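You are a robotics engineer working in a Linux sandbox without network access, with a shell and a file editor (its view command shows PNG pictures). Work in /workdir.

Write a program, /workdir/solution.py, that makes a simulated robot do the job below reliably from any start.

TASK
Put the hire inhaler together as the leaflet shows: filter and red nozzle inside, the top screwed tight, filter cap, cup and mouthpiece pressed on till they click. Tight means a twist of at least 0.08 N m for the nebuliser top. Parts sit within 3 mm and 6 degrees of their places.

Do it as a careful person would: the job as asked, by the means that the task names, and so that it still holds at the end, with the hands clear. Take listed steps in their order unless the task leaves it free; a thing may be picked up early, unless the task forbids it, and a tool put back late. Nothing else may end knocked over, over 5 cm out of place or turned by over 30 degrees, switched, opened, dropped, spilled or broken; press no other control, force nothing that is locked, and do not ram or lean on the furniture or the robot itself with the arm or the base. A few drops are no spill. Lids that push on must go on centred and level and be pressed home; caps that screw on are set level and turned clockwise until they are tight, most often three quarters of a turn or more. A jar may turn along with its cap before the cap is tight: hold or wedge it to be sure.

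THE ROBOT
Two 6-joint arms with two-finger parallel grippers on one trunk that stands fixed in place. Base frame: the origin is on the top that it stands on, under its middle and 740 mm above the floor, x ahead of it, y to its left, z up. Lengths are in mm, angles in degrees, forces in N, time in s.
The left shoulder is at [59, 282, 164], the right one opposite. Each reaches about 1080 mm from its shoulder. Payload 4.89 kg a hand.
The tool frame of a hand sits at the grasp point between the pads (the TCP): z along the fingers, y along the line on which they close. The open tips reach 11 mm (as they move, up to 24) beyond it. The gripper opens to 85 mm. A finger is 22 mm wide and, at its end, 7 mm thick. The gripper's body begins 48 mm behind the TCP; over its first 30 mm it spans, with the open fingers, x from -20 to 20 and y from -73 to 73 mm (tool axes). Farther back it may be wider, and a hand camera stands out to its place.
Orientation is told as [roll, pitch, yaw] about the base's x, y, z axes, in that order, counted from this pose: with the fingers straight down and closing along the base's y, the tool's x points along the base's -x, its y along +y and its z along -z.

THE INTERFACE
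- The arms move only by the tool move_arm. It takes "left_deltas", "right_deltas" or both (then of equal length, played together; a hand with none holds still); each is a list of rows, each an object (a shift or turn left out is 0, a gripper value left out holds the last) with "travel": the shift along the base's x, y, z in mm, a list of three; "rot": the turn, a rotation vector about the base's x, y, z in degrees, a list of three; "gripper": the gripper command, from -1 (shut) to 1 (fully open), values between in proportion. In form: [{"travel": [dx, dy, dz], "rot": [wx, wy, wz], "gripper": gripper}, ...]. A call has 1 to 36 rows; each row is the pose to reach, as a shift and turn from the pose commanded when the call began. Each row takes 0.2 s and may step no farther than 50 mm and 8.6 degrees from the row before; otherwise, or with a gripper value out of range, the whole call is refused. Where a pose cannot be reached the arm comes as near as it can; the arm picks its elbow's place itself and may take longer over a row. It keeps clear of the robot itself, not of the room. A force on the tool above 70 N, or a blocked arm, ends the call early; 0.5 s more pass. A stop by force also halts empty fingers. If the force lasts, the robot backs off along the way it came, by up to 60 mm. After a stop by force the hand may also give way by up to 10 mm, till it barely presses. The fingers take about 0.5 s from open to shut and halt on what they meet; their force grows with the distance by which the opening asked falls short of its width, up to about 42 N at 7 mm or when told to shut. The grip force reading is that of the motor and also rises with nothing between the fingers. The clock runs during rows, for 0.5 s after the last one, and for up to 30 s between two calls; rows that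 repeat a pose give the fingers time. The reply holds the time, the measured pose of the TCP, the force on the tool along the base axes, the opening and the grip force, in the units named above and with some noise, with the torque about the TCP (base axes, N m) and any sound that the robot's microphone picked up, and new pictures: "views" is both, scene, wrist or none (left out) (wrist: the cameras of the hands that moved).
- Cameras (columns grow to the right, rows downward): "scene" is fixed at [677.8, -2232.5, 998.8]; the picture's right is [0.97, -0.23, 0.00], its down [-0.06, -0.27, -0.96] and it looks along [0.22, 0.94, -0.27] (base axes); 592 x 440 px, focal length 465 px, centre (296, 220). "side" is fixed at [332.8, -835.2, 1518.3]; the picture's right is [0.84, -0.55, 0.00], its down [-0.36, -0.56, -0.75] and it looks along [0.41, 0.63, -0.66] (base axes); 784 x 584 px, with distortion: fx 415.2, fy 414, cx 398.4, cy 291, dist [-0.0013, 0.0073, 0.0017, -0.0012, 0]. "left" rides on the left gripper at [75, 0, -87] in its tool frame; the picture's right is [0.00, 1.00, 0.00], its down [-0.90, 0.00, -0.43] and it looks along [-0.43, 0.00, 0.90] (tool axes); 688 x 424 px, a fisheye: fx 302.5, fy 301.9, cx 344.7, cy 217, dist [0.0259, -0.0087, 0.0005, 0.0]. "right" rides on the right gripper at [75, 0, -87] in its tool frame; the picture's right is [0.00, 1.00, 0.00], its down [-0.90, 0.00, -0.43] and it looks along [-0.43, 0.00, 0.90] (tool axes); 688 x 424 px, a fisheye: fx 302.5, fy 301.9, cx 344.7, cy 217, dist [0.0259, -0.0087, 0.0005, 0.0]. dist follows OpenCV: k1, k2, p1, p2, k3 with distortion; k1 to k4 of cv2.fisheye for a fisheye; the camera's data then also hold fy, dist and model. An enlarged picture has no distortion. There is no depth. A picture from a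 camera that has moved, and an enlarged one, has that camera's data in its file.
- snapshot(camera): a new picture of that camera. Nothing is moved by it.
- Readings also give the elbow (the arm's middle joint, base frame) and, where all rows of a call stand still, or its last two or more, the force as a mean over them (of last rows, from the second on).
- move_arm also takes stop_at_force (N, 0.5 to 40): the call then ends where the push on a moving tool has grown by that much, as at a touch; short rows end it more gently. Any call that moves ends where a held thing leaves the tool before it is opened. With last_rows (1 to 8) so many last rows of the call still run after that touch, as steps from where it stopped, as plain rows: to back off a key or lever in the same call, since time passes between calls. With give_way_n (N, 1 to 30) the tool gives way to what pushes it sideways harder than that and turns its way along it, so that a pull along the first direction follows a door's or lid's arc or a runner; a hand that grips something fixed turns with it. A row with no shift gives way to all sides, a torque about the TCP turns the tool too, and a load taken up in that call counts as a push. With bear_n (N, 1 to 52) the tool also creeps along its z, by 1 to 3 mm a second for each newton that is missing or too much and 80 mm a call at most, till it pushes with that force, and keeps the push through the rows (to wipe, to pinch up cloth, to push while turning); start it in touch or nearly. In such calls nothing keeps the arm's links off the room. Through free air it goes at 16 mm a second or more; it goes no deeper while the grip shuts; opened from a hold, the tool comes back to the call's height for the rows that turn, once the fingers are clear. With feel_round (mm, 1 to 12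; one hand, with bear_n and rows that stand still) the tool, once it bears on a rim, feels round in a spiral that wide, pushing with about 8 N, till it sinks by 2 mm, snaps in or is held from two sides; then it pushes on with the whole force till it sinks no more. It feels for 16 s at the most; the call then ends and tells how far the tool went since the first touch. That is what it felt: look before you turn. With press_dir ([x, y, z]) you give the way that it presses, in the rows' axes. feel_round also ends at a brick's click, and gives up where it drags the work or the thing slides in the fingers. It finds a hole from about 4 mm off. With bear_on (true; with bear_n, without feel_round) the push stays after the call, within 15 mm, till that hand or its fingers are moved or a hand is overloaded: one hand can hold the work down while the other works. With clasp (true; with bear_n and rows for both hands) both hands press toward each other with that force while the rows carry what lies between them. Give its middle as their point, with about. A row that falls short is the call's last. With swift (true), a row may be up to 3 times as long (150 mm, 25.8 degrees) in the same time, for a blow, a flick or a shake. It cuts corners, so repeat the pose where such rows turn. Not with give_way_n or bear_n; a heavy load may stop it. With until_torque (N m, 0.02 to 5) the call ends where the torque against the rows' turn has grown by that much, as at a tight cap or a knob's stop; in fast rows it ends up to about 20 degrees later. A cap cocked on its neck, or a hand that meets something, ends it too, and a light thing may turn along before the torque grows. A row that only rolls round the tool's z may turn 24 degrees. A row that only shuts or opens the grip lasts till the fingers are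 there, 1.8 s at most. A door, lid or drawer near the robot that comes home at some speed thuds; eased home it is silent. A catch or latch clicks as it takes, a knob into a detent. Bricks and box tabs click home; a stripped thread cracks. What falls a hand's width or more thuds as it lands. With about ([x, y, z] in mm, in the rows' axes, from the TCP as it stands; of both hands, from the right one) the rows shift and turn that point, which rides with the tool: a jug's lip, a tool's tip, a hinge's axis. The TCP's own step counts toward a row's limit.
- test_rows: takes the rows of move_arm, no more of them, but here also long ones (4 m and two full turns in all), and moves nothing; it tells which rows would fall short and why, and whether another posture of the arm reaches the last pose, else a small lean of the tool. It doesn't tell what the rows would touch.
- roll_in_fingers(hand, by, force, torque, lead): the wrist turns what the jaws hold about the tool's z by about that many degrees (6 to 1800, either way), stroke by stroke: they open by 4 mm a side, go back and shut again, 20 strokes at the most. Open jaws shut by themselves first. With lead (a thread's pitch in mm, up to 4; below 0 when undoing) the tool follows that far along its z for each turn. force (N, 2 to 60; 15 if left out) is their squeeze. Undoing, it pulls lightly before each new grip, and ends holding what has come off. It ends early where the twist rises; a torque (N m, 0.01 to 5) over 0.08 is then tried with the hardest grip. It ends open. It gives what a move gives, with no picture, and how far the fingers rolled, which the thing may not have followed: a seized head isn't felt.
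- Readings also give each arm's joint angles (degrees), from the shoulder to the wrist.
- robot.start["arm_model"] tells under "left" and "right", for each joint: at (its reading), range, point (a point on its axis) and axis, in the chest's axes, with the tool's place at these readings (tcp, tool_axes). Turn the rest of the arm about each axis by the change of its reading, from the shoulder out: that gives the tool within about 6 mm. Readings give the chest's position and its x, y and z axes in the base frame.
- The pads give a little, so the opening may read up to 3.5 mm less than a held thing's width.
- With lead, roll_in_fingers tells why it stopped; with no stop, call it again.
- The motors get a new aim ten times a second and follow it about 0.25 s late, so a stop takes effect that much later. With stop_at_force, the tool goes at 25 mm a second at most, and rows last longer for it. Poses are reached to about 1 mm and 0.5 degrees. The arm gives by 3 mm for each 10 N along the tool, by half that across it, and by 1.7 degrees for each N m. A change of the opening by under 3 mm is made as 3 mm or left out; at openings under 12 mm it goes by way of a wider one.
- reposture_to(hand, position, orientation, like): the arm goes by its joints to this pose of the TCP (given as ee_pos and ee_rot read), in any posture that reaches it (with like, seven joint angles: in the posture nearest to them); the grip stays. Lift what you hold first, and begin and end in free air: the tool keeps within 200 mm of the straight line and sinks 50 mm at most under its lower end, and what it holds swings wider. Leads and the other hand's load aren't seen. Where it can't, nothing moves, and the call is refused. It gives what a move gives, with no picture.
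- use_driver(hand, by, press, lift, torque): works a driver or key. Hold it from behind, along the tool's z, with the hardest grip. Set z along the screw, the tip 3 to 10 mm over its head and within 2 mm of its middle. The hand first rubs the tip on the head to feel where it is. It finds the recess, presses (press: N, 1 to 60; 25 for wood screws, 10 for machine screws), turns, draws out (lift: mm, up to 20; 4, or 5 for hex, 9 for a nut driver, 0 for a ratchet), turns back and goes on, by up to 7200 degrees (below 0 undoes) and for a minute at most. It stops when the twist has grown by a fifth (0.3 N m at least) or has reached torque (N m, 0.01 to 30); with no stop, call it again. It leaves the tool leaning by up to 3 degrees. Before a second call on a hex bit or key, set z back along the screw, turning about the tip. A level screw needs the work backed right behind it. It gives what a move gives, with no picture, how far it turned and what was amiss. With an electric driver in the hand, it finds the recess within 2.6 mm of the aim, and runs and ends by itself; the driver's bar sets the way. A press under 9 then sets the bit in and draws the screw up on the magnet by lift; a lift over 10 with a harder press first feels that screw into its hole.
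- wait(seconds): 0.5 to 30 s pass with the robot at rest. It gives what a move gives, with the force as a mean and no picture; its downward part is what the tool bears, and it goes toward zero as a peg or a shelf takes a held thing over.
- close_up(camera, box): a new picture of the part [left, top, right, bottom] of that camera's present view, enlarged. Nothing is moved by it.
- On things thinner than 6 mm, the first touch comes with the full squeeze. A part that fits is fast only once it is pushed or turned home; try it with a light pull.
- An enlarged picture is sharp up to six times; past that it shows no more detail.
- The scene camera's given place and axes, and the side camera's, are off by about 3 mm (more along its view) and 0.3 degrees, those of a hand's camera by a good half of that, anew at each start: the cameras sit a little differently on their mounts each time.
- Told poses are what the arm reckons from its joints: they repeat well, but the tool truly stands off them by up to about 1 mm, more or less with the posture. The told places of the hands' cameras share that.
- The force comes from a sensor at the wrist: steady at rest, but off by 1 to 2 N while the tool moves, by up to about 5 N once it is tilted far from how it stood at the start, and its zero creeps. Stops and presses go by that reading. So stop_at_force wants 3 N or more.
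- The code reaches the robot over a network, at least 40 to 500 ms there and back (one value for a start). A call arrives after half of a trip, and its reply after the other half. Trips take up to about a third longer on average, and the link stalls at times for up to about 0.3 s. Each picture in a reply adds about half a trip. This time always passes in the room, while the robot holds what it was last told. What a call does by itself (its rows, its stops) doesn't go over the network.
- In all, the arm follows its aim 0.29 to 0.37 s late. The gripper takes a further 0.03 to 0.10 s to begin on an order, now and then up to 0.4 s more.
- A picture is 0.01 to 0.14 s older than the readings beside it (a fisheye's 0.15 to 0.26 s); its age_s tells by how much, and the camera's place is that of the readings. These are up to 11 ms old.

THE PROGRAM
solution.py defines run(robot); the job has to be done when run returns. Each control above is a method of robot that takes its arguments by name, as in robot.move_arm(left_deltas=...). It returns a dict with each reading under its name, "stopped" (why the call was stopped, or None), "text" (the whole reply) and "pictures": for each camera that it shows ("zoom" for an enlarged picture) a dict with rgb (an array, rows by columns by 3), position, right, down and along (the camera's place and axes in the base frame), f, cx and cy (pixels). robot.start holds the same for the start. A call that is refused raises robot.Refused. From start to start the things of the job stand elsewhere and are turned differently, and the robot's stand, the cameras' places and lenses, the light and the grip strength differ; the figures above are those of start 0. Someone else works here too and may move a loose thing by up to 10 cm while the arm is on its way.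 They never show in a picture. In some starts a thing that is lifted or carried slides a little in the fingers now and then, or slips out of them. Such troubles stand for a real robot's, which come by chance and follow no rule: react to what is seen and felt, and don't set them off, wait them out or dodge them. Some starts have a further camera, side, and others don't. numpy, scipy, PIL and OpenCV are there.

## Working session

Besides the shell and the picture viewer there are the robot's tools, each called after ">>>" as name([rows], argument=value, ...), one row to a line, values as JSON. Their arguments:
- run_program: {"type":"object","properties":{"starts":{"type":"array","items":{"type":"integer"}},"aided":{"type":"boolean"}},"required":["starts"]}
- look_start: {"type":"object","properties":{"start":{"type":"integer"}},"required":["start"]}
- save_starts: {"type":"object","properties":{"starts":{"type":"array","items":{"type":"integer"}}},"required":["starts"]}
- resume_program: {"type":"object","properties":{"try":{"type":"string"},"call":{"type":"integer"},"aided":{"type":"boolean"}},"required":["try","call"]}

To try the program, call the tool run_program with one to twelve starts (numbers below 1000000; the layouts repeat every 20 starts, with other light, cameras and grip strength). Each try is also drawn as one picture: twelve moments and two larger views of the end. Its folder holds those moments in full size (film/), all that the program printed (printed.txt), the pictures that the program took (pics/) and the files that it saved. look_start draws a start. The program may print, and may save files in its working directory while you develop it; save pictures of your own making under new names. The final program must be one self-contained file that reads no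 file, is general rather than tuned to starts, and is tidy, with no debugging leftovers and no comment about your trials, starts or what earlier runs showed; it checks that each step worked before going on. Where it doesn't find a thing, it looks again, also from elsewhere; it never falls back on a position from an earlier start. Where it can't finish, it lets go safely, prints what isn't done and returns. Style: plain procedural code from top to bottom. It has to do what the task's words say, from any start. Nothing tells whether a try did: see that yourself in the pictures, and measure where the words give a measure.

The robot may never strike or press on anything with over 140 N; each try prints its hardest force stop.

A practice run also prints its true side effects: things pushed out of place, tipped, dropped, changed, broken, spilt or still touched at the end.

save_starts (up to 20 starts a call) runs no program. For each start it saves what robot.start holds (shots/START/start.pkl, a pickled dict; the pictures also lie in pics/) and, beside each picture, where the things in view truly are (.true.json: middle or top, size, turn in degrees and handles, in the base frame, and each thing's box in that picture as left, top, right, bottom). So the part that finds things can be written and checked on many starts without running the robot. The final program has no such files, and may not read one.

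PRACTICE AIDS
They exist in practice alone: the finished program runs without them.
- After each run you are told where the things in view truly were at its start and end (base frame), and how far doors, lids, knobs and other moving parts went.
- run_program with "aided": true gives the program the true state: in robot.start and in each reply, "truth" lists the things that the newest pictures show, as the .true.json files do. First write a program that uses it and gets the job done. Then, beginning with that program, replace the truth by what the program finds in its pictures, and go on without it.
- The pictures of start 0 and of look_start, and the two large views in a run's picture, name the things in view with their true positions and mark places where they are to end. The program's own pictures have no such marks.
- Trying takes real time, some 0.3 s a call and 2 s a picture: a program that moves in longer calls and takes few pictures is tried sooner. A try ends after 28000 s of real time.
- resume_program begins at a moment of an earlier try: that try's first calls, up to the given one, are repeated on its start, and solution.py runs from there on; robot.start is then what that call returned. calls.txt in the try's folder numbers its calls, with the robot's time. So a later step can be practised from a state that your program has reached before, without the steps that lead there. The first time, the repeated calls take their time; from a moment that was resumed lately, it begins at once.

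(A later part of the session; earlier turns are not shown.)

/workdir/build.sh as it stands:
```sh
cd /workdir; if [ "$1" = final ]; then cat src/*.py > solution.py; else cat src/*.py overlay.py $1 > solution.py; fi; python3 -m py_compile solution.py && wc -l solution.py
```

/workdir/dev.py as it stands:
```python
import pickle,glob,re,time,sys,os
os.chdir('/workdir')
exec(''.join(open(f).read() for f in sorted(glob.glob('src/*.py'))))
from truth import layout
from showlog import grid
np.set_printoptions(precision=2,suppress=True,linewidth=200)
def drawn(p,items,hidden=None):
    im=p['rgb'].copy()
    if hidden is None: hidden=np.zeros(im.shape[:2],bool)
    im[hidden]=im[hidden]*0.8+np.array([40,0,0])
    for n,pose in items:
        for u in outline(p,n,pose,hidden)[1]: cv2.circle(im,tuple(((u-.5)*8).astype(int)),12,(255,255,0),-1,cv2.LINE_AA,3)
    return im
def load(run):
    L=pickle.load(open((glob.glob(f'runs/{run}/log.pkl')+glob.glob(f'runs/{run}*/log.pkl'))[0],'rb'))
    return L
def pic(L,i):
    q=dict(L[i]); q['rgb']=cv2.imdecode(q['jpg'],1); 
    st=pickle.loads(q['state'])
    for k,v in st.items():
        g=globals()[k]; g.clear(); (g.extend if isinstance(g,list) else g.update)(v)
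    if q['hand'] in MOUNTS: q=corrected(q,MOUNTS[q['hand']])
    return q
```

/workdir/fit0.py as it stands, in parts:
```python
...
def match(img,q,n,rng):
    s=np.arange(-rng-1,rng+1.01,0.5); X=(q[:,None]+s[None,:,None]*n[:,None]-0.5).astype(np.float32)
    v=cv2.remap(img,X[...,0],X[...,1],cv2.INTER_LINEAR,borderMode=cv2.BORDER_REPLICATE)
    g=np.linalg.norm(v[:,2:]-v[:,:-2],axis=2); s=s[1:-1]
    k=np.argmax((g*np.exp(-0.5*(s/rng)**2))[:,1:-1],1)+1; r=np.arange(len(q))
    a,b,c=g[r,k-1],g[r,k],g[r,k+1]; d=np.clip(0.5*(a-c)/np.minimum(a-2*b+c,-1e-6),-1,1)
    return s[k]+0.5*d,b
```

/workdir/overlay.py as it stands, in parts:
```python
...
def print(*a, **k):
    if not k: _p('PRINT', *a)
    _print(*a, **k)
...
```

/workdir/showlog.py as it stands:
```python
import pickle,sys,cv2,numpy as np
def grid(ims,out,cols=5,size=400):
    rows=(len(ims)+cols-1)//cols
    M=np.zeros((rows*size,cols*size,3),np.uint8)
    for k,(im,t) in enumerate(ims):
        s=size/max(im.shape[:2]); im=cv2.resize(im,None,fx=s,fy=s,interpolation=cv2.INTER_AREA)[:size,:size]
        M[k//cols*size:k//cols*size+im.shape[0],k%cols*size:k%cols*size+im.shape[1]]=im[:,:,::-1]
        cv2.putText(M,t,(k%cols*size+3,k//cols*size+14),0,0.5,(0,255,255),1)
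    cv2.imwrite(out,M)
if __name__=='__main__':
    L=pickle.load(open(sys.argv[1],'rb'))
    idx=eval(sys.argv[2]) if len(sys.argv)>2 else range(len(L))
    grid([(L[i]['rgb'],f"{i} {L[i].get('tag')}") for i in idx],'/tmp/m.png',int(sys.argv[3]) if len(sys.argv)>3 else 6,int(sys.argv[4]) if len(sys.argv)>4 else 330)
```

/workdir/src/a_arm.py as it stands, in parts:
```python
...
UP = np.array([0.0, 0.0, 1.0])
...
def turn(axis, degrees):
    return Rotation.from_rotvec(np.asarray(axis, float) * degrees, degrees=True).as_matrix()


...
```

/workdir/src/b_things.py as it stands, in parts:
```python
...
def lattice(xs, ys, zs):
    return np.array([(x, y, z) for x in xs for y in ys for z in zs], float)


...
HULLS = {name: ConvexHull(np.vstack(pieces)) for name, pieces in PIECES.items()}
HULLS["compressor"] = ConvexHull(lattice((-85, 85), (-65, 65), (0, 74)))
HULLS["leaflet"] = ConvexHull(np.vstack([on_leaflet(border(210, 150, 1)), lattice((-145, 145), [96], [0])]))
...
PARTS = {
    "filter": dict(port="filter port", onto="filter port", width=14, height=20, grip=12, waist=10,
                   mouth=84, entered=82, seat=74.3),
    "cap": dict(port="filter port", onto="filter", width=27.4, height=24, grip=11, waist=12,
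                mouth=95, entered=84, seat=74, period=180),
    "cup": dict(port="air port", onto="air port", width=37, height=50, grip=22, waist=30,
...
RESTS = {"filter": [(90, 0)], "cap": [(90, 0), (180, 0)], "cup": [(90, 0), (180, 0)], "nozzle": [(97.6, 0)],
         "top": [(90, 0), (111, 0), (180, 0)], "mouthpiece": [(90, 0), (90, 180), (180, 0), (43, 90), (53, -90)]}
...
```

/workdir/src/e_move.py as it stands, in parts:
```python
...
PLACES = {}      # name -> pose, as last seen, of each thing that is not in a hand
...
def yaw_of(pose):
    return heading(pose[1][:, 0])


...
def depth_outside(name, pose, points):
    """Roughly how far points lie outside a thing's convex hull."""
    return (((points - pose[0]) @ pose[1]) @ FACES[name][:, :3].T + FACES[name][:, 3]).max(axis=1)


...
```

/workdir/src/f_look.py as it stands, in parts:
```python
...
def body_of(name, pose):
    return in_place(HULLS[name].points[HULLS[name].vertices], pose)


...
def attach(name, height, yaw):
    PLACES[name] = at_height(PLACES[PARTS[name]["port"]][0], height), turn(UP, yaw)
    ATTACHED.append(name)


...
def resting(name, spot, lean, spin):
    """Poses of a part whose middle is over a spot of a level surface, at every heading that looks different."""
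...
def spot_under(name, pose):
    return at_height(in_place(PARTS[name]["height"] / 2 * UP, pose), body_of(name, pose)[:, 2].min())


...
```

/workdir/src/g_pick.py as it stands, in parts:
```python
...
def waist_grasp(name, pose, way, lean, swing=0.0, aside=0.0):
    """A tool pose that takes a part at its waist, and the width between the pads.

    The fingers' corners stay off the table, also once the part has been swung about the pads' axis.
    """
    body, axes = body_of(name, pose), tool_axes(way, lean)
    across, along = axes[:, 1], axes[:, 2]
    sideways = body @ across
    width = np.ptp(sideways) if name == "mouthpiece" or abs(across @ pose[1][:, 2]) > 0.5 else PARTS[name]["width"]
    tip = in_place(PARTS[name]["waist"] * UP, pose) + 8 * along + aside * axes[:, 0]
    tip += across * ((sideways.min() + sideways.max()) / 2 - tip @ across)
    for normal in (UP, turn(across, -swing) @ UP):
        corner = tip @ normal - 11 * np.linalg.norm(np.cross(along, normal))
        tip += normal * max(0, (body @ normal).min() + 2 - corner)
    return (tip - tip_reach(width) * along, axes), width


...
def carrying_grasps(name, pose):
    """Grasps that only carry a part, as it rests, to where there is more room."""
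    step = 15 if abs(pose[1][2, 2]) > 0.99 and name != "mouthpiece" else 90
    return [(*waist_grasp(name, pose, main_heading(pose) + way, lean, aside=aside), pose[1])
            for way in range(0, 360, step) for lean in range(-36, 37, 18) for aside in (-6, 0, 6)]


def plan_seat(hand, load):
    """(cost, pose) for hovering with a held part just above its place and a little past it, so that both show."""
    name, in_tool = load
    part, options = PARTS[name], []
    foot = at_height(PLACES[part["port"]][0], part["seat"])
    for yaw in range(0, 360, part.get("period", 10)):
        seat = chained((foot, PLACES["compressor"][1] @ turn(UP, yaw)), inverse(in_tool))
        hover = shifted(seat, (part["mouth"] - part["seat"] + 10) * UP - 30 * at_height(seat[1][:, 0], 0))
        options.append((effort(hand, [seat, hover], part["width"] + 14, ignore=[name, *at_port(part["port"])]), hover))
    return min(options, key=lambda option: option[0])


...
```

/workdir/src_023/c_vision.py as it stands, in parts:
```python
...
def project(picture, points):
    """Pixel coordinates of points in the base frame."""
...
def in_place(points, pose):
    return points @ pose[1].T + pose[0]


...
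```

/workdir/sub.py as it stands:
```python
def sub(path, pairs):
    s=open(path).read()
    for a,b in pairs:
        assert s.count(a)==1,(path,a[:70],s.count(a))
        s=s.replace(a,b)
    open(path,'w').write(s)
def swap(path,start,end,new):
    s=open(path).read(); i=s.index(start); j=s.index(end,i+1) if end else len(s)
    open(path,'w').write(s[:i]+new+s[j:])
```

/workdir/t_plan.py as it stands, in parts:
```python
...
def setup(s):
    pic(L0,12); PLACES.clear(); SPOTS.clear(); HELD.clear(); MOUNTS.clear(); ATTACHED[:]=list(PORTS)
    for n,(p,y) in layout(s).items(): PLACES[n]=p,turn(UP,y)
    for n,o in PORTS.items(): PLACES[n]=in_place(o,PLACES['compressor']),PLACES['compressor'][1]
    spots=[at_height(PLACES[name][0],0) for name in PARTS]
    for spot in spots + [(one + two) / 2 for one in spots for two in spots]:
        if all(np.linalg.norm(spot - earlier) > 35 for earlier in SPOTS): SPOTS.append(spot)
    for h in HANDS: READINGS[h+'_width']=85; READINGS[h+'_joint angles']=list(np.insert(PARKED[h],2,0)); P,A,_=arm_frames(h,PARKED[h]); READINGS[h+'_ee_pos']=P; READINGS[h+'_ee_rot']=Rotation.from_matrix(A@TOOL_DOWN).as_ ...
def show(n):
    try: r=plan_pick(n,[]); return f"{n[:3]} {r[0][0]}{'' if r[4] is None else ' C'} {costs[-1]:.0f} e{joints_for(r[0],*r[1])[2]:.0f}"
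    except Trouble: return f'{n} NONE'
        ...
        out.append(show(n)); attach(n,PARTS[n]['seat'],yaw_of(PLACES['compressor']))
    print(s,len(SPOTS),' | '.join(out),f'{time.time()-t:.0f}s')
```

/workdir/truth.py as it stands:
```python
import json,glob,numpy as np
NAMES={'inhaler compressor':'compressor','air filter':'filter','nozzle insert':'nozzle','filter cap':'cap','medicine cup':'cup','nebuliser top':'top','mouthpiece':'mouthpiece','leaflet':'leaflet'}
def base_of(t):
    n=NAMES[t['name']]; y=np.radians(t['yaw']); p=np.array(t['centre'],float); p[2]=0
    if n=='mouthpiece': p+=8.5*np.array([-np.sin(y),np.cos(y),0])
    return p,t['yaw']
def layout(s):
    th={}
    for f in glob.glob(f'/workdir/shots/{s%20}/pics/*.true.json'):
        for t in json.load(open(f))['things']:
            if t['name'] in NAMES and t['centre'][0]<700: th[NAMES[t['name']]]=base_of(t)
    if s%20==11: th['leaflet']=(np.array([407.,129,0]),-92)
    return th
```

```bash
cd /workdir && f() { awk -v n="$2" '/INJECT/{on=($0~"INJECT "n)} on' runs/025_start$1/log.txt | grep -v " pic \|found compr\|found leafl\|  plan .*place" | cut -c1-120 | head -$3; }; echo "== 19"; f 19 nozzle 6; echo "== 7"; f 7 mouth 22; echo "== 10"; f 10 filter 14;  f 10 cap 16; echo "== 14"; f 14 filter 14;  f 14 mouth 18
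```

```text
== 19
[195  307s]   INJECT nozzle [173.7  15.4 121.1] lean 12
[196  307s]       TRUE nozzle 211 20 9 121 97
[199  312s] PRINT Trouble with the nozzle: the nozzle has slipped out of the fingers.
[226  343s] found nozzle [188.0, 16.0, 12.0] -170/98 
[226  343s]    plan 8524 the nozzle is out of reach
[231  353s] PRINT Trouble with the nozzle: the nozzle is out of reach.
== 7
[301  572s]   INJECT mouthpiece [381.1 121.  214. ] lean 0
[302  572s]       TRUE mouthpiece 500 447 18 157 42
[302  572s]    ** move_arm ['heard: thud'] 
[303  573s]       TRUE mouthpiece 498 448 18 157 43
[305  577s] PRINT Trouble with the mouthpiece: the mouthpiece has slipped out of the fingers.
[328  600s] found mouthpiece [491.0, 427.0, 10.0] 157/43 
[328  600s]    plan 2572 the mouthpiece is out of reach
[334  616s]    plan 2344 the mouthpiece is out of reach
[336  635s] taking mouthpiece right yaw 57 lean 18 w 36.0 [499.3 448.8  44.9]
[338  639s]       TRUE mouthpiece 498 449 17 153 42
[338  641s] PRINT Trouble with the mouthpiece: the fingers did not get the mouthpiece.
[342  644s]       TRUE mouthpiece 495 451 17 153 42
[362  667s] found mouthpiece [487.0, 431.0, 9.0] 152/43 
[362  667s]    plan 3188 the mouthpiece is out of reach
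[368  683s]    plan 2994 the mouthpiece is out of reach
[370  703s] taking mouthpiece right yaw 54 lean 18 w 35.5 [496.6 451.9  44.9]
[372  708s]       TRUE mouthpiece 496 452 18 149 42
[372  709s] PRINT Trouble with the mouthpiece: the fingers did not get the mouthpiece.
[376  712s]       TRUE mouthpiece 492 454 17 149 42
[396  735s] found mouthpiece [483.0, 435.0, 10.0] 149/43 
[396  735s]    plan 3856 the mouthpiece is out of reach
[402  751s]    plan 3636 the mouthpiece is out of reach
== 10
[ 47   96s]   INJECT filter [ 389.3 -134.3  141. ] lean 0
[ 48   96s]       TRUE filter 344 -78 7 -140 90
[ 48   96s]    ** move_arm ['heard: thud'] 
[ 51  102s] PRINT Trouble with the filter: the filter has slipped out of the fingers.
[ 88  156s] found filter [350.0, -87.0, 7.0] 131/90 
[ 88  156s]    plan 2701 the filter is out of reach
[ 93  170s]    plan 2435 the filter is out of reach
[ 95  177s] taking filter left yaw 310 lean 18 w 14.0 [350.5 -86.2  28.3]
[ 96  177s]       TRUE filter 443 -72 7 -142 90
[ 97  183s] PRINT Trouble with the filter: the fingers did not get the filter.
[133  236s] found filter [449.0, -83.0, 7.0] 128/90 
[133  236s]    plan 1103 the filter is out of reach
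[138  248s]    plan 799 the filter is out of reach
[140  254s] taking filter left yaw 309 lean 35 w 14.0 [435.1 -62.6  28.1]
[186  352s]   INJECT cap [ 372.3 -195.2   84.8] lean 4
[187  352s]       TRUE cap 447 -207 12 0 180
[190  357s] PRINT Trouble with the cap: the cap has slipped out of the fingers.
[225  410s] found cap [446.0, -210.0, 24.0] -179/180 
[225  410s]    plan 575 the cap is out of reach
[230  427s]    plan 330 the cap is out of reach
[234  440s]    plan 351 the cap is out of reach
[236  450s] taking cap left yaw 181 lean 41 w 27.4 [ 458.5 -208.2   26.8]
[239  456s]       TRUE cap 447 -208 67 0 180
[239  458s]    plan 331 there is no room to put the ca
[240  458s]       TRUE cap 406 -183 49 77 95
[241  463s]       TRUE cap 454 -203 12 85 0
[241  463s]    ** move_arm [] stopped in row 6 (left hand): the held thing left the tool; the commanded pose is now the 
[241  465s] PRINT Trouble with the cap: the cap has slipped out of the fingers.
[276  516s] found cap [453.0, -206.0, 0.0] 84/0 
[276  516s]    plan 270 the cap is out of reach
== 14
[ 44   88s]   INJECT filter [363.3 -52.7 141.2] lean 0
[ 45   88s]       TRUE filter 503 -11 7 -140 90
[ 46   89s]       TRUE filter 523 6 7 40 90
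[ 48   93s] PRINT Trouble with the filter: the filter has slipped out of the fingers.
[ 84  142s] found filter [527.0, -5.0, 7.0] 129/90 
[ 84  142s]    plan 661 the filter is out of reach
[ 89  154s]    plan 385 the filter is out of reach
[ 92  160s] taking filter left yaw 309 lean 40 w 14.0 [512.4  16.6  27.5]
[ 95  166s]       TRUE filter 523 5 62 41 90
[ 95  169s]    plan 378 there is no room to put the fi
[ 96  169s]       TRUE filter 416 -122 41 25 178
[ 98  175s]       TRUE filter 415 -121 10 25 178
[ 99  181s]       TRUE filter 415 -121 10 25 180
[100  185s] put down left [ 476.7 -145.    65.3] lean 49
[341  665s]   INJECT mouthpiece [161.7  71.5 213.5] lean 0
[342  665s]       TRUE mouthpiece 262 101 18 -53 179
[342  665s]    ** move_arm ['heard: thud'] 
[345  670s] PRINT Trouble with the mouthpiece: the mouthpiece has slipped out of the fingers.
[369  696s] found mouthpiece [253.0, 96.0, 37.0] -54/180 
[369  696s]    plan 2682 the mouthpiece is out of reach
[373  716s]    plan 2477 the mouthpiece is out of reach
[376  739s] taking mouthpiece left yaw 305 lean 18 w 71.0 [257.1 107.2  20. ]
[379  746s]       TRUE mouthpiece 261 101 73 -54 178
[379  748s]    plan 328 there is no room to put the mo
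[380  748s]       TRUE mouthpiece 489 -10 14 -176 91
[380  748s]    ** move_arm [] stopped in row 13 (left hand): the held thing left the tool; the commanded pose is now the
[380  752s] PRINT Trouble with the mouthpiece: the mouthpiece has slipped out of the fingers.
[381  752s]       TRUE mouthpiece 490 -12 14 -172 92
[385  757s]       TRUE mouthpiece 490 -13 14 -117 92
[385  757s]    ** move_arm [] stopped in row 3 (left hand): the held thing left the tool; the commanded pose is now the 
[404  778s] found mouthpiece [497.0, 3.0, 14.0] 11/90 
[404  778s]    plan 2567 the mouthpiece is out of reach
```

```bash
cd /workdir && python3 - <<'EOF'
from sub import *
sub('src/g_pick.py',[("""    width = np.ptp(sideways) if name == "mouthpiece" or abs(across @ pose[1][:, 2]) > 0.5 else PARTS[name]["width"]
""","""    by_ends = np.linalg.norm(across @ pose[1][:, 1 if name == "mouthpiece" else 2:]) > 0.7
    width = np.ptp(sideways) if by_ends else PARTS[name]["width"]
"""),("for aside in (-6, 0, 6)]","for aside in (-8, 0, 8)]")])
sub('src/b_things.py',[("""ConvexHull(lattice((-85, 85), (-65, 65), (0, 74)))""","""ConvexHull(np.vstack([lattice((-x, x), (-y, y), (0, 74)) for x, y in ((85, 58), (78, 65))]))""")])
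EOF
cat > t_cramp.py <<'EOF'
from t_plan import *
g=np.random.default_rng(int(sys.argv[1])); res=[]
L=load('025_start19'); i=[k for k,q in enumerate(L) if q['call']<=231][-1]; p=pic(L,i); PLACES['nozzle']=max(p['fits'],key=lambda f:f[2])[1]; print('case19',show('nozzle'))
for k in range(int(sys.argv[2])):
    s=g.integers(20); setup(s); n=g.choice(list(PARTS))
    for m in list(PARTS)[:list(PARTS).index(n)]: attach(m,PARTS[m]['seat'],yaw_of(PLACES['compressor']))
    a=g.uniform(0,360); d=turn(UP,a)[:,0]; rest=RESTS[n][0]; yaw=g.integers(60)
    for r in range(60,200):
        pose=resting(n,PLACES['compressor'][0]+r*d,*rest)[yaw]
        if depth_outside('compressor',PLACES['compressor'],np.vstack([body_of(n,pose),in_place(10*UP,pose)])*[1,1,0]+30*UP).min()>0: break
    if min(depth_outside(m,PLACES[m],body_of(n,pose)).min() for m in PLACES if m not in(n,'compressor'))<0: continue
    PLACES[n]=pose; t=time.time(); print(s,spot_under(n,pose)[:2].round(),show(n),f'{time.time()-t:.0f}s',end=' | ',flush=True)
EOF
(python3 t_cramp.py 1 16 > /tmp/a.txt & python3 t_cramp.py 2 16 > /tmp/b.txt; wait; cat /tmp/a.txt /tmp/b.txt)
grep " pic .*filter " runs/025_start14/log.txt | awk '$2+0>99 || $1~/\[1[01]/' | head -4 | cut -c1-110
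```

```text
case19 noz r C 3599 e134
9 [432. -12.] noz r C 2564 e68 2s | 2 [267. 159.] top r C 4107 e102 2s | 17 [420. -15.] cup r C 4614 e134 2s | 8 [450.  57.] noz r C 3056 e73 3s | 17 [254.  44.] top r C 3695 e121 2s | 6 [286. 193.] cup r C 5242 e95 1s | 2 [389. 136.] cup r C 2932 e78 2s | 8 [318. 160.] mou r C 5028 e82 1s | 9 [425.  -3.] filter NONE 1s | 1 [216.  36.] top r C 3146 e121 4s | 5 [405. -31.] top l C 2802 e77 3s | 8 [400. 100.] noz r C 4330 e64 1s | 12 [190. -20.] cup l C 1473 e89 3s | 15 [425.  12.] mou l C 2755 e101 5s | 10 [339.  24.] mou l C 2942 e138 3s | case19 noz r C 3599 e134
16 [237.  85.] cap NONE 1s | 16 [191. -69.] cup l C 3503 e117 1s | 16 [313.  96.] top l C 2742 e132 5s | 1 [278. -20.] noz r C 8598 e149 1s | 6 [392. 160.] noz r C 3308 e56 1s | 8 [251.  77.] top r C 3317 e114 1s | 4 [421.  48.] noz r C 738 e108 4s | 13 [412. 182.] cup r C 3152 e65 1s | 6 [226.  65.] cup r C 3314 e118 1s | 17 [331. 165.] mouthpiece NONE 0s | 13 [457. 148.] top r C 4491 e48 1s | 19 [393. -37.] cap r C 6838 e137 1s | 13 [303.  -5.] cup r C 2981 e145 3s | 9 [224.   7.] cup r C 3228 e136 1s | 11 [45. 73.] cup NONE 0s | [104  191s]    pic 29 filter [ 413.7 -121.3    0. ] d [-1.2  0.   0. ] yaw 1.2 tilt 0 sup 0.81
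[104  191s]    pic 29 filter [ 405.7 -114.3    7. ] d [0.8 7.  0. ] yaw -41.0 tilt 90 sup 0.62
[124  224s]    pic 32 filter port [346.1 -57.2  74. ] d [-0.1  2.3  0. ] yaw 141.4 tilt 0 sup 1.00
[146  257s]    pic 43 filter [ 412.3 -122.4    0. ] d [-1.7  0.9  0. ] yaw 0.1 tilt 0 sup 0.83
```

```bash
cd /workdir && python3 - <<'EOF'
from dev import *
ims=[]
for run,i in (('025_start14',12),('025_start14',29),('023_start1',19),('023_start5',19)):
    L=load(run); p=pic(L,i); b=max(p['fits'],key=lambda f:f[2]); c=project(p,in_place(10*UP,b[1])).astype(int); r=int(22*p['f']/np.linalg.norm(p['position']-b[1][0]))
    ims.append((p['rgb'][c[1]-r:c[1]+r,c[0]-r:c[0]+r],f"{run} {i} true tilt {L[i]['truth']['filter'][4]}"))
grid(ims,'/tmp/m.png',4,330)
EOF
awk '$1>=146' runs/025_start14/log.txt | grep "TRUE filter" | tail -2
```

```text
[161  287s]       TRUE filter 348 -56 89 21 180
[162  289s]       TRUE filter 348 -56 84 21 180
```

View /tmp/m.png

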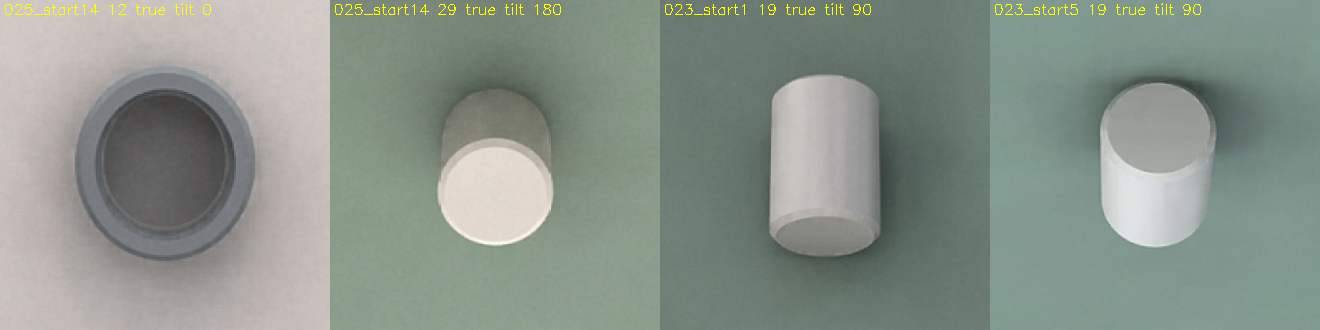

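```bash
cd /workdir && cat > check.py <<'EOF'
import sys,glob,re,numpy as np
# end errors of aided runs, from the logged truth
import pickle
for d in sorted(glob.glob(f'/workdir/runs/{sys.argv[1]}_*'),key=lambda d:int(d.split('start')[1])):
    t=open(d+'/log.txt').read()
    b=[l.split('bear ')[1] for l in t.splitlines() if ' bear ' in l]
    print(d.split('_')[-1],'feel',sum('feel' in x for x in b),'snaps',t.count('snap'),'thud',t.count('thud'),'crack',t.count('crack'),'maxF',[max(float(x.split()[1]) for x in b if x.startswith(n)) if any(x.startswith(n) for x in b) else 0 for n in ('filter','cap','cup','nozzle','mouth')],'short',open(d+'/moves.txt').read().count('out of reach'))
EOF
sh build.sh
```

```text
1545 solution.py
```

>>> run_program(starts=[20,21,22,23,24,25,26,27,28,29,30,31], aided=true)

```text
start 20: the program ran to its end; ended at 602 s after 309 calls; force stops 0; side effects: none; picture: runs/026_start20/film.png
truly, at the start (base frame, mm): inhaler compressor middle [313.0, 61.0, 43.0], turned 63.0 degrees; air filter middle [263.0, -152.0, 10.0], turned 19.0 degrees; nozzle insert middle [113.0, -125.0, 23.0], turned 41.0 degrees; filter cap middle [201.0, -12.0, 12.0], turned 38.0 degrees; medicine cup middle [465.0, 30.0, 25.0], turned 15.0 degrees; nebuliser top middle [382.0, 222.0, 21.0], turned 64.0 degrees; mouthpiece middle [480.0, 320.0, 19.0], turned 76.0 degrees; leaflet middle [271.0, 305.0, 133.0], turned 47.0 degrees
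truly, at the end (base frame, mm): inhaler compressor middle [313.0, 61.0, 43.0], turned 63.0 degrees; nozzle insert middle [332.0, 97.0, 115.0], turned 83.0 degrees; filter cap middle [291.0, 19.0, 86.0], turned 62.0 degrees; medicine cup middle [331.0, 97.0, 99.0], turned 11.0 degrees; nebuliser top middle [331.0, 97.0, 137.0], turned -112.0 degrees; mouthpiece middle [339.0, 93.0, 161.0], turned 63.0 degrees
Trouble with the filter: the fingers did not get the filter.
The inhaler is put together.
twist 0.01 twist 0.42 | 602s cpu 82

start 21: the program ran to its end; ended at 606 s after 262 calls; force stops 0; side effects: none; picture: runs/026_start21/film.png
truly, at the start (base frame, mm): inhaler compressor middle [336.0, 68.0, 43.0], turned 52.0 degrees; air filter middle [272.0, -85.0, 10.0], turned 30.0 degrees; nozzle insert middle [208.0, -82.0, 23.0], turned 30.0 degrees; filter cap middle [247.0, -35.0, 12.0], turned 47.0 degrees; medicine cup middle [564.0, 90.0, 25.0], turned 54.0 degrees; nebuliser top middle [483.0, 169.0, 21.0], turned 27.0 degrees; mouthpiece middle [517.0, 266.0, 19.0], turned 91.0 degrees; leaflet middle [170.0, 243.0, 133.0], turned 52.0 degrees
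truly, at the end (base frame, mm): inhaler compressor middle [336.0, 69.0, 43.0], turned 52.0 degrees; air filter middle [306.0, 32.0, 84.0], turned 41.0 degrees; nozzle insert middle [360.0, 100.0, 115.0], turned 32.0 degrees; filter cap middle [306.0, 31.0, 86.0], turned 51.0 degrees; medicine cup middle [361.0, 100.0, 99.0], turned 66.0 degrees; nebuliser top middle [361.0, 100.0, 137.0], turned -143.0 degrees; mouthpiece middle [368.0, 95.0, 161.0], turned 52.0 degrees
The inhaler is put together.
twist 0.04 twist 0.25 | 606s cpu 59

start 22: the program ran to its end; ended at 510 s after 262 calls; force stops 0; side effects: none; picture: runs/026_start22/film.png
truly, at the start (base frame, mm): inhaler compressor middle [312.0, 50.0, 43.0], turned 65.0 degrees; air filter middle [327.0, -158.0, 10.0], turned 55.0 degrees; nozzle insert middle [346.0, -114.0, 23.0], turned 53.0 degrees; filter cap middle [148.0, -47.0, 12.0], turned 32.0 degrees; medicine cup middle [507.0, 20.0, 25.0], turned 43.0 degrees; nebuliser top middle [389.0, 271.0, 21.0], turned 80.0 degrees; mouthpiece middle [474.0, 170.0, 19.0], turned 101.0 degrees; leaflet middle [157.0, 247.0, 133.0], turned 50.0 degrees
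truly, at the end (base frame, mm): inhaler compressor middle [313.0, 50.0, 43.0], turned 64.0 degrees; air filter middle [292.0, 8.0, 84.0], turned 81.0 degrees; nozzle insert middle [330.0, 87.0, 115.0], turned 72.0 degrees; filter cap middle [292.0, 7.0, 86.0], turned 66.0 degrees; medicine cup middle [330.0, 87.0, 99.0], turned 58.0 degrees; nebuliser top middle [330.0, 87.0, 137.0], turned -120.0 degrees; mouthpiece middle [338.0, 83.0, 161.0], turned 65.0 degrees
The inhaler is put together.
twist 0.00 twist 0.36 | 510s cpu 65

start 23: the program ran to its end; ended at 710 s after 326 calls; force stops 0; side effects: none; picture: runs/026_start23/film.png
truly, at the start (base frame, mm): inhaler compressor middle [357.0, 76.0, 43.0], turned 59.0 degrees; air filter middle [378.0, -54.0, 10.0], turned 41.0 degrees; nozzle insert middle [235.0, -169.0, 23.0], turned 84.0 degrees; filter cap middle [209.0, 3.0, 12.0], turned 57.0 degrees; medicine cup middle [513.0, 48.0, 25.0], turned 59.0 degrees; nebuliser top middle [441.0, 208.0, 21.0], turned 35.0 degrees; mouthpiece middle [584.0, 245.0, 19.0], turned 103.0 degrees; leaflet middle [170.0, 253.0, 133.0], turned 57.0 degrees
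truly, at the end (base frame, mm): inhaler compressor middle [357.0, 76.0, 43.0], turned 59.0 degrees; nozzle insert middle [377.0, 111.0, 115.0], turned 80.0 degrees; filter cap middle [332.0, 35.0, 86.0], turned 60.0 degrees; medicine cup middle [378.0, 111.0, 99.0], turned 77.0 degrees; nebuliser top middle [378.0, 111.0, 137.0], turned -154.0 degrees; mouthpiece middle [385.0, 106.0, 161.0], turned 59.0 degrees
Trouble with the mouthpiece: the mouthpiece has slipped out of the fingers.
The inhaler is put together.
twist 0.01 twist 0.31 | 710s cpu 115

start 24: the program ran to its end; ended at 594 s after 261 calls; force stops 0; side effects: none; picture: runs/026_start24/film.png
truly, at the start (base frame, mm): inhaler compressor middle [299.0, 73.0, 43.0], turned 33.0 degrees; air filter middle [356.0, -94.0, 10.0], turned 50.0 degrees; nozzle insert middle [158.0, -43.0, 23.0], turned 28.0 degrees; filter cap middle [209.0, -83.0, 12.0], turned 62.0 degrees; medicine cup middle [525.0, 39.0, 25.0], turned 39.0 degrees; nebuliser top middle [421.0, 237.0, 21.0], turned 81.0 degrees; mouthpiece middle [544.0, 131.0, 19.0], turned 63.0 degrees; leaflet middle [248.0, 324.0, 133.0], turned 54.0 degrees
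truly, at the end (base frame, mm): inhaler compressor middle [299.0, 73.0, 43.0], turned 33.0 degrees; nozzle insert middle [333.0, 96.0, 115.0], turned 19.0 degrees; filter cap middle [259.0, 47.0, 86.0], turned 32.0 degrees; medicine cup middle [333.0, 95.0, 99.0], turned 62.0 degrees; nebuliser top middle [333.0, 95.0, 137.0], turned -105.0 degrees; mouthpiece middle [338.0, 88.0, 161.0], turned 33.0 degrees
The inhaler is put together.
twist 0.03 twist 0.29 | 593s cpu 59

start 25: the program ran to its end; ended at 630 s after 329 calls; force stops 0; side effects: none; picture: runs/026_start25/film.png
truly, at the start (base frame, mm): inhaler compressor middle [289.0, -9.0, 43.0], turned 146.0 degrees; air filter middle [480.0, -46.0, 10.0], turned 164.0 degrees; nozzle insert middle [396.0, -180.0, 23.0], turned 166.0 degrees; filter cap middle [306.0, -183.0, 12.0], turned 141.0 degrees; medicine cup middle [241.0, 153.0, 25.0], turned 146.0 degrees; nebuliser top middle [125.0, 49.0, 21.0], turned 111.0 degrees; mouthpiece middle [92.0, 205.0, 19.0], turned 147.0 degrees; leaflet middle [163.0, -243.0, 133.0], turned 135.0 degrees
truly, at the end (base frame, mm): inhaler compressor middle [289.0, -8.0, 43.0], turned 146.0 degrees; air filter middle [329.0, -35.0, 84.0], turned 153.0 degrees; nozzle insert middle [256.0, 14.0, 115.0], turned 160.0 degrees; filter cap middle [329.0, -35.0, 86.0], turned 146.0 degrees; medicine cup middle [255.0, 14.0, 99.0], turned 123.0 degrees; nebuliser top middle [255.0, 14.0, 137.0], turned -51.0 degrees; mouthpiece middle [260.0, 21.0, 161.0], turned 146.0 degrees
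Trouble with the filter: the fingers did not get the filter.
The inhaler is put together.
twist 0.02 twist 0.39 | 630s cpu 112

start 26: the program ran to its end; ended at 615 s after 313 calls; force stops 0; side effects: none; picture: runs/026_start26/film.png
truly, at the start (base frame, mm): inhaler compressor middle [328.0, 73.0, 43.0], turned 61.0 degrees; air filter middle [217.0, -85.0, 10.0], turned 15.0 degrees; nozzle insert middle [240.0, -43.0, 23.0], turned 21.0 degrees; filter cap middle [162.0, -62.0, 12.0], turned 81.0 degrees; medicine cup middle [504.0, 173.0, 25.0], turned 40.0 degrees; nebuliser top middle [362.0, 246.0, 21.0], turned 54.0 degrees; mouthpiece middle [548.0, 96.0, 19.0], turned 61.0 degrees; leaflet middle [182.0, 257.0, 133.0], turned 52.0 degrees
truly, at the end (base frame, mm): inhaler compressor middle [329.0, 73.0, 43.0], turned 61.0 degrees; nozzle insert middle [347.0, 108.0, 115.0], turned 21.0 degrees; filter cap middle [306.0, 31.0, 86.0], turned 61.0 degrees; medicine cup middle [348.0, 108.0, 99.0], turned 51.0 degrees; nebuliser top middle [348.0, 108.0, 137.0], turned -135.0 degrees; mouthpiece middle [355.0, 104.0, 161.0], turned 61.0 degrees
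Trouble with the cup: the cup has not gone home.
The inhaler is put together.
twist 0.02 twist 0.33 | 615s cpu 76

start 27: the program ran to its end; ended at 510 s after 256 calls; force stops 0; side effects: none; picture: runs/026_start27/film.png
truly, at the start (base frame, mm): inhaler compressor middle [316.0, 47.0, 43.0], turned 31.0 degrees; air filter middle [177.0, -73.0, 10.0], turned 73.0 degrees; nozzle insert middle [209.0, -173.0, 23.0], turned 27.0 degrees; filter cap middle [150.0, -29.0, 12.0], turned 16.0 degrees; medicine cup middle [487.0, 41.0, 25.0], turned 33.0 degrees; nebuliser top middle [433.0, 235.0, 21.0], turned 67.0 degrees; mouthpiece middle [521.0, 201.0, 19.0], turned 89.0 degrees; leaflet middle [236.0, 271.0, 133.0], turned 50.0 degrees
truly, at the end (base frame, mm): inhaler compressor middle [316.0, 47.0, 43.0], turned 31.0 degrees; nozzle insert middle [351.0, 68.0, 115.0], turned 47.0 degrees; filter cap middle [275.0, 23.0, 86.0], turned 31.0 degrees; medicine cup middle [350.0, 68.0, 99.0], turned 43.0 degrees; nebuliser top middle [350.0, 68.0, 137.0], turned -113.0 degrees; mouthpiece middle [355.0, 61.0, 161.0], turned 31.0 degrees
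The inhaler is put together.
twist 0.00 twist 0.33 | 510s cpu 62

start 28: the program ran to its end; ended at 655 s after 296 calls; force stops 0; side effects: none; picture: runs/026_start28/film.png
truly, at the start (base frame, mm): inhaler compressor middle [328.0, 36.0, 43.0], turned 52.0 degrees; air filter middle [254.0, -99.0, 10.0], turned 42.0 degrees; nozzle insert middle [120.0, -89.0, 23.0], turned 45.0 degrees; filter cap middle [214.0, -53.0, 12.0], turned 32.0 degrees; medicine cup middle [507.0, 154.0, 25.0], turned 47.0 degrees; nebuliser top middle [390.0, 205.0, 21.0], turned 13.0 degrees; mouthpiece middle [466.0, 237.0, 19.0], turned 40.0 degrees; leaflet middle [206.0, 246.0, 133.0], turned 43.0 degrees
truly, at the end (base frame, mm): inhaler compressor middle [327.0, 36.0, 43.0], turned 52.0 degrees; air filter middle [298.0, -2.0, 84.0], turned 54.0 degrees; nozzle insert middle [352.0, 67.0, 115.0], turned 35.0 degrees; filter cap middle [298.0, -1.0, 86.0], turned 52.0 degrees; medicine cup middle [352.0, 68.0, 99.0], turned 57.0 degrees; nebuliser top middle [352.0, 68.0, 137.0], turned -173.0 degrees; mouthpiece middle [359.0, 62.0, 161.0], turned 53.0 degrees
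Trouble with the top: the fingers did not get the top.
The inhaler is put together.
twist 0.03 twist 0.26 | 655s cpu 79

start 29: the program ran to its end; ended at 642 s after 335 calls; force stops 0; side effects: none; picture: runs/026_start29/film.png
truly, at the start (base frame, mm): inhaler compressor middle [337.0, 19.0, 43.0], turned 44.0 degrees; air filter middle [296.0, -145.0, 10.0], turned 33.0 degrees; nozzle insert middle [116.0, -46.0, 23.0], turned 21.0 degrees; filter cap middle [173.0, 22.0, 12.0], turned 59.0 degrees; medicine cup middle [503.0, 40.0, 25.0], turned 55.0 degrees; nebuliser top middle [444.0, 195.0, 21.0], turned 78.0 degrees; mouthpiece middle [504.0, 326.0, 19.0], turned 104.0 degrees; leaflet middle [194.0, 255.0, 133.0], turned 52.0 degrees
truly, at the end (base frame, mm): inhaler compressor middle [337.0, 20.0, 43.0], turned 45.0 degrees; air filter middle [304.0, -13.0, 84.0], turned 47.0 degrees; nozzle insert middle [366.0, 49.0, 115.0], turned 2.0 degrees; filter cap middle [303.0, -14.0, 86.0], turned 44.0 degrees; medicine cup middle [366.0, 48.0, 99.0], turned 71.0 degrees; nebuliser top middle [366.0, 48.0, 137.0], turned -107.0 degrees; mouthpiece middle [372.0, 42.0, 161.0], turned 44.0 degrees
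Trouble with the nozzle: the nozzle has slipped out of the fingers.
The inhaler is put together.
twist 0.02 twist 0.27 | 642s cpu 93

start 30: the program ran to its end; ended at 692 s after 294 calls; force stops 0; side effects: none; picture: runs/026_start30/film.png
truly, at the start (base frame, mm): inhaler compressor middle [246.0, -15.0, 43.0], turned 128.0 degrees; air filter middle [442.0, -158.0, 10.0], turned 174.0 degrees; nozzle insert middle [505.0, -98.0, 23.0], turned 124.0 degrees; filter cap middle [373.0, -194.0, 12.0], turned 163.0 degrees; medicine cup middle [259.0, 135.0, 25.0], turned 146.0 degrees; nebuliser top middle [158.0, 103.0, 21.0], turned 108.0 degrees; mouthpiece middle [81.0, 194.0, 19.0], turned 138.0 degrees; leaflet middle [206.0, -226.0, 133.0], turned 129.0 degrees
truly, at the end (base frame, mm): inhaler compressor middle [245.0, -15.0, 43.0], turned 128.0 degrees; nozzle insert middle [221.0, 17.0, 115.0], turned 111.0 degrees; filter cap middle [275.0, -53.0, 86.0], turned 128.0 degrees; medicine cup middle [221.0, 17.0, 99.0], turned 118.0 degrees; nebuliser top middle [221.0, 17.0, 137.0], turned -79.0 degrees; mouthpiece middle [228.0, 22.0, 161.0], turned 128.0 degrees
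The inhaler is put together.
twist 0.01 twist 0.31 | 692s cpu 115

start 31: the program ran to its end; ended at 678 s after 327 calls; force stops 0; side effects: none; picture: runs/026_start31/film.png
truly, at the start (base frame, mm): inhaler compressor middle [138.0, 35.0, 43.0], turned -93.0 degrees; air filter middle [-8.0, 119.0, 10.0], turned -130.0 degrees; nozzle insert middle [110.0, 181.0, 23.0], turned -79.0 degrees; filter cap middle [253.0, 87.0, 12.0], turned -71.0 degrees; medicine cup middle [9.0, -109.0, 25.0], turned -80.0 degrees; nebuliser top middle [222.0, -123.0, 21.0], turned -81.0 degrees; mouthpiece middle [124.0, -151.0, 19.0], turned -63.0 degrees; leaflet middle [407.0, 129.0, 133.0], turned -92.0 degrees; leaflet middle [851.0, 20.0, 133.0], turned 90.0 degrees; scrap tray middle [1000.0, 310.0, 14.0], turned 90.0 degrees
truly, at the end (base frame, mm): inhaler compressor middle [138.0, 35.0, 43.0], turned -93.0 degrees; air filter middle [141.0, 82.0, 84.0], turned -112.0 degrees; nozzle insert middle [136.0, -5.0, 115.0], turned -104.0 degrees; filter cap middle [141.0, 82.0, 86.0], turned -94.0 degrees; medicine cup middle [136.0, -5.0, 99.0], turned -130.0 degrees; nebuliser top middle [136.0, -5.0, 137.0], turned 95.0 degrees; mouthpiece middle [127.0, -5.0, 161.0], turned -93.0 degrees
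Trouble with the cup: the cup has slipped out of the fingers.
The inhaler is put together.
twist 0.01 twist 0.33 | 678s cpu 81
```

```bash
cd /workdir && python3 check.py 026; grep -B22 -A14 "not gone home" runs/026_start26/log.txt | grep -v "  plan\| pic .*tilt \(90\|180\|98\|111\|43\|53\)\|found " | cut -c1-135; for s in 23 29 31; do grep -B5 "slipped" runs/026_start$s/log.txt | grep "TRUE\|taking" | cut -c1-100; done
```

```text
start20 feel 0 snaps 3 thud 0 crack 0 maxF [18.0, 25.0, 25.0, 10.0, 38.0] short 0
start21 feel 0 snaps 3 thud 0 crack 0 maxF [18.0, 25.0, 38.0, 10.0, 38.0] short 0
start22 feel 0 snaps 3 thud 0 crack 0 maxF [18.0, 25.0, 38.0, 10.0, 25.0] short 0
start23 feel 0 snaps 3 thud 0 crack 0 maxF [18.0, 25.0, 38.0, 10.0, 25.0] short 0
start24 feel 0 snaps 3 thud 0 crack 0 maxF [18.0, 25.0, 38.0, 10.0, 38.0] short 0
start25 feel 0 snaps 3 thud 0 crack 0 maxF [18.0, 25.0, 38.0, 10.0, 25.0] short 0
start26 feel 0 snaps 3 thud 0 crack 0 maxF [18.0, 25.0, 38.0, 10.0, 38.0] short 0
start27 feel 0 snaps 3 thud 0 crack 0 maxF [18.0, 38.0, 25.0, 10.0, 25.0] short 0
start28 feel 0 snaps 3 thud 0 crack 0 maxF [18.0, 25.0, 25.0, 10.0, 38.0] short 0
start29 feel 0 snaps 3 thud 0 crack 0 maxF [18.0, 25.0, 25.0, 10.0, 38.0] short 0
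start30 feel 0 snaps 3 thud 0 crack 0 maxF [18.0, 25.0, 25.0, 10.0, 38.0] short 0
start31 feel 0 snaps 3 thud 0 crack 0 maxF [18.0, 25.0, 38.0, 10.0, 38.0] short 0
[ 99  188s]    pic 20 cap [304.9  31.   75.9] d [-0.5  0.1  1.9] yaw 60.6 tilt 0 sup 0.96
[ 99  188s]    pic 20 air port [347.2 107.8  75.1] d [-1.2  0.1  1.1] yaw 61.9 tilt 0 sup 0.83
[ 99  188s] calibrated right [0.4, -1.09, 1.32, 0.13, -0.07, -0.02] [328.8  73.1   0. ] 61.1 sup 0.95
[104  197s]    pic 21 cup [504.4 173.4   0. ] d [ 1.1 -0.1  0. ] yaw 0.6 tilt 0 sup 1.00
[106  203s] taking cup right yaw 100 lean 0 w 37.0 [504.4 173.4  44.5]
[109  209s]       TRUE cup 505 173 80 40 0
[110  211s]       TRUE cup 337 136 121 51 0
[112  214s]    pic 22 cup [337.8 136.1  96.2] d [0.6 0.1 0.1] yaw 11.3 tilt 0 sup 0.96
[112  214s]    pic 22 held cup [ 0.2 -0.6 -0.1] [ 0.1  0.  -1.8] at [337.8 136.1  96.2] tilt 0.4 sup 0.96 0.96
[112  214s]    pic 22 air port [348.2 108.1  74. ] d [ 0. -0.  0.] yaw 62.3 tilt 0 sup 0.94
[113  214s]       TRUE cup 348 108 118 51 0
[114  216s]       TRUE cup 347 107 115 51 0
[115  218s]       TRUE cup 348 107 100 51 0
[116  223s]    bear cup 18 {} grip 75.2:1(1) 75.0:19(4)
[123  235s]    bear cup 25 {} tips 75.9:1(1) 75.3:25(5)
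[124  235s]    ** move_arm ['heard: snap'] 
[124  237s]    bear cup 38 {} tips 75.5:25(5) 66.4:25(18)
[125  238s] PRINT Trouble with the cup: the cup has not gone home.
[139  257s]    pic 25 cap [306.1  28.3  74. ] d [2.  0.4 0. ] yaw 59.9 tilt 0 sup 0.95
[139  257s]    pic 25 cup [348.5 106.2  75. ] d [2.5 1.  0. ] yaw 13.1 tilt 0 sup 0.77
[145  262s]    pic 28 nozzle [239.6 -40.6   0. ] d [0.4 1.8 0. ] yaw -0.3 tilt 0 sup 0.97
[147  265s]    pic 29 top [363.  244.3   0. ] d [ 3.3 -0.4  0. ] yaw -0.7 tilt 0 sup 0.98
[149  269s]    pic 30 mouthpiece [541.7  97.4   0. ] d [1.6 0.1 0. ] yaw 61.5 tilt 0 sup 0.98
[232  476s] taking mouthpiece right yaw 193 lean 0 w 28.0 [576.  243.2  36.4]
[235  483s]       TRUE mouthpiece 584 245 73 104 0
[236  485s]       TRUE mouthpiece 325 250 14 38 92
[121  208s] taking nozzle right yaw 170 lean 0 w 13.0 [115.  -45.7  60.1]
[124  213s]       TRUE nozzle 115 -46 78 21 0
[125  215s]       TRUE nozzle 96 -42 9 125 97
[113  223s] taking cup right yaw 60 lean 0 w 37.0 [   9.  -109.7   44.5]
[116  229s]       TRUE cup 7 -115 25 -87 0
```

```bash
cd /workdir && awk '$1>=120 && $1<=125 || $1>=158 && $1<=168' runs/026_start26/moves.txt | sed 's/J \[[^]]*\]//; s/\(left\|right\) joints allow.*//' | cut -c1-200; grep -h "bear cup .* tips" runs/026_*/log.txt runs/025_*/log.txt | grep "cup 38" | cut -c15-90
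```

```text
120 right [348.4, 107.7, 158.8] [-0.4, -0.1, 110.7] w 51.2 0.2 F [-0.1, -0.5, -0.2]  None | 
121 right [348.7, 108.4, 158.7] [-0.3, -0.1, 110.7] w 22.4 0.0 F [0.7, 0.8, 0.2]  None | 
122 right [348.6, 107.5, 149.7] [-0.3, -0.1, 110.7] w 22.4 0.2 F [0.4, 0.5, 0.9]  stopped in row 9 (right hand): the force on the tool changed by as much as was asked; the commanded pose now lies on t
123 right [349.1, 108.0, 149.1] [-0.2, 0.0, 110.7] w 22.8 3.0 F [-3.0, -4.1, 25.2]  None | 
124 right [356.3, 110.8, 140.0] [-2.1, -0.6, 110.4] w 26.4 11.7 F [17.0, 6.5, 25.2]  None | 
125 right [348.5, 107.8, 151.2] [-0.3, -0.1, 110.6] w 22.4 0.1 F [0.9, -0.1, -0.3]  None | 
158 right [347.8, 107.9, 148.2] [-0.1, 0.1, 104.8] w 22.8 3.3 F [-3.5, -4.2, 25.7]  None | 
159 right [347.6, 107.8, 162.2] [-0.2, 0.2, 104.8] w 22.1 0.1 F [0.3, 1.3, -0.5]  None | 
160 right [347.7, 107.9, 162.3] [-0.2, 0.2, 104.8] w 84.8 0.0 F [0.5, 1.1, -0.3]  None | 
161 right [323.3, 92.3, 194.3] [0.2, 0.0, 104.8] w 84.8 0.1 F [0.9, 1.0, -0.3]  None | 
164 right [323.4, 92.3, 194.2] [0.2, 0.0, 104.8] w 31.4 0.0 F [0.7, 0.9, -0.1]  None | 
165 right [239.4, -41.0, 114.8] [0.0, 0.1, 70.0] w 31.4 0.0 F [0.1, 0.0, -0.1]  None | 
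168 right [239.5, -40.7, 114.9] [0.0, 0.2, 70.1] w 31.4 0.1 F [0.0, 0.3, -0.2]  None | 
 bear cup 38 {} tips 74.7:25(5) 73.7:37(10)
 bear cup 38 {} tips 74.9:24(4) 73.7:38(10)
 bear cup 38 {} tips 74.8:25(6) 73.9:36(11)
 bear cup 38 {} tips 75.3:25(2) 74.0:37(6)
 bear cup 38 {} tips 75.4:26(2) 74.2:36(5)
 bear cup 38 {} tips 75.5:25(5) 66.4:25(18)
 bear cup 38 {} tips 75.1:24(6) 72.8:34(8)
 bear cup 38 {} tips 75.1:26(7) 73.9:39(10)
 bear cup 38 {} tips 74.8:24(5) 73.8:38(9)
 bear cup 38 {} tips 75.1:24(5) 74.2:39(12)
 bear cup 38 {} tips 75.1:26(4) 73.9:38(7)
```

```bash
cd /workdir && cat runs/026_*/moves.txt | python3 -c "
import sys,re,numpy as np
R=[]
for l in sys.stdin:
    m=re.match(r'\d+ (\w+) (\[.*?\]) (\[.*?\]) w (\S+) \S+ F (\[.*?\]) J (\[.*?\])',l); h=m[1]; p,r,w,F,J=(eval(m[i]) for i in range(2,7))
    if F[2]>22:
        s=np.array([60,420 if h=='left' else -420]); d=np.array(p[:2])-s; d/=np.linalg.norm(d)
        R.append((w>15,F[2]>30,np.dot(F[:2],d)/F[2],(d[0]*F[1]-d[1]*F[0])/F[2]*(1 if h=='right' else -1),abs(np.sin(np.radians(J[6])))))
R=np.array(R)
for a in (0,1):
  for b in (0,1):
    x=R[(R[:,0]==a)&(R[:,1]==b)]; print('cup' if a else 'flat',38 if b else 25,len(x),x[:,2:4].mean(0).round(2),x[:,2:4].std(0).round(2))
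"
```

```text
flat 25 24 [-0.2   0.05] [0.09 0.05]
flat 38 9 [-0.2   0.05] [0.05 0.04]
cup 25 13 [-0.14  0.01] [0.21 0.14]
cup 38 6 [-0.2   0.07] [0.08 0.06]
```

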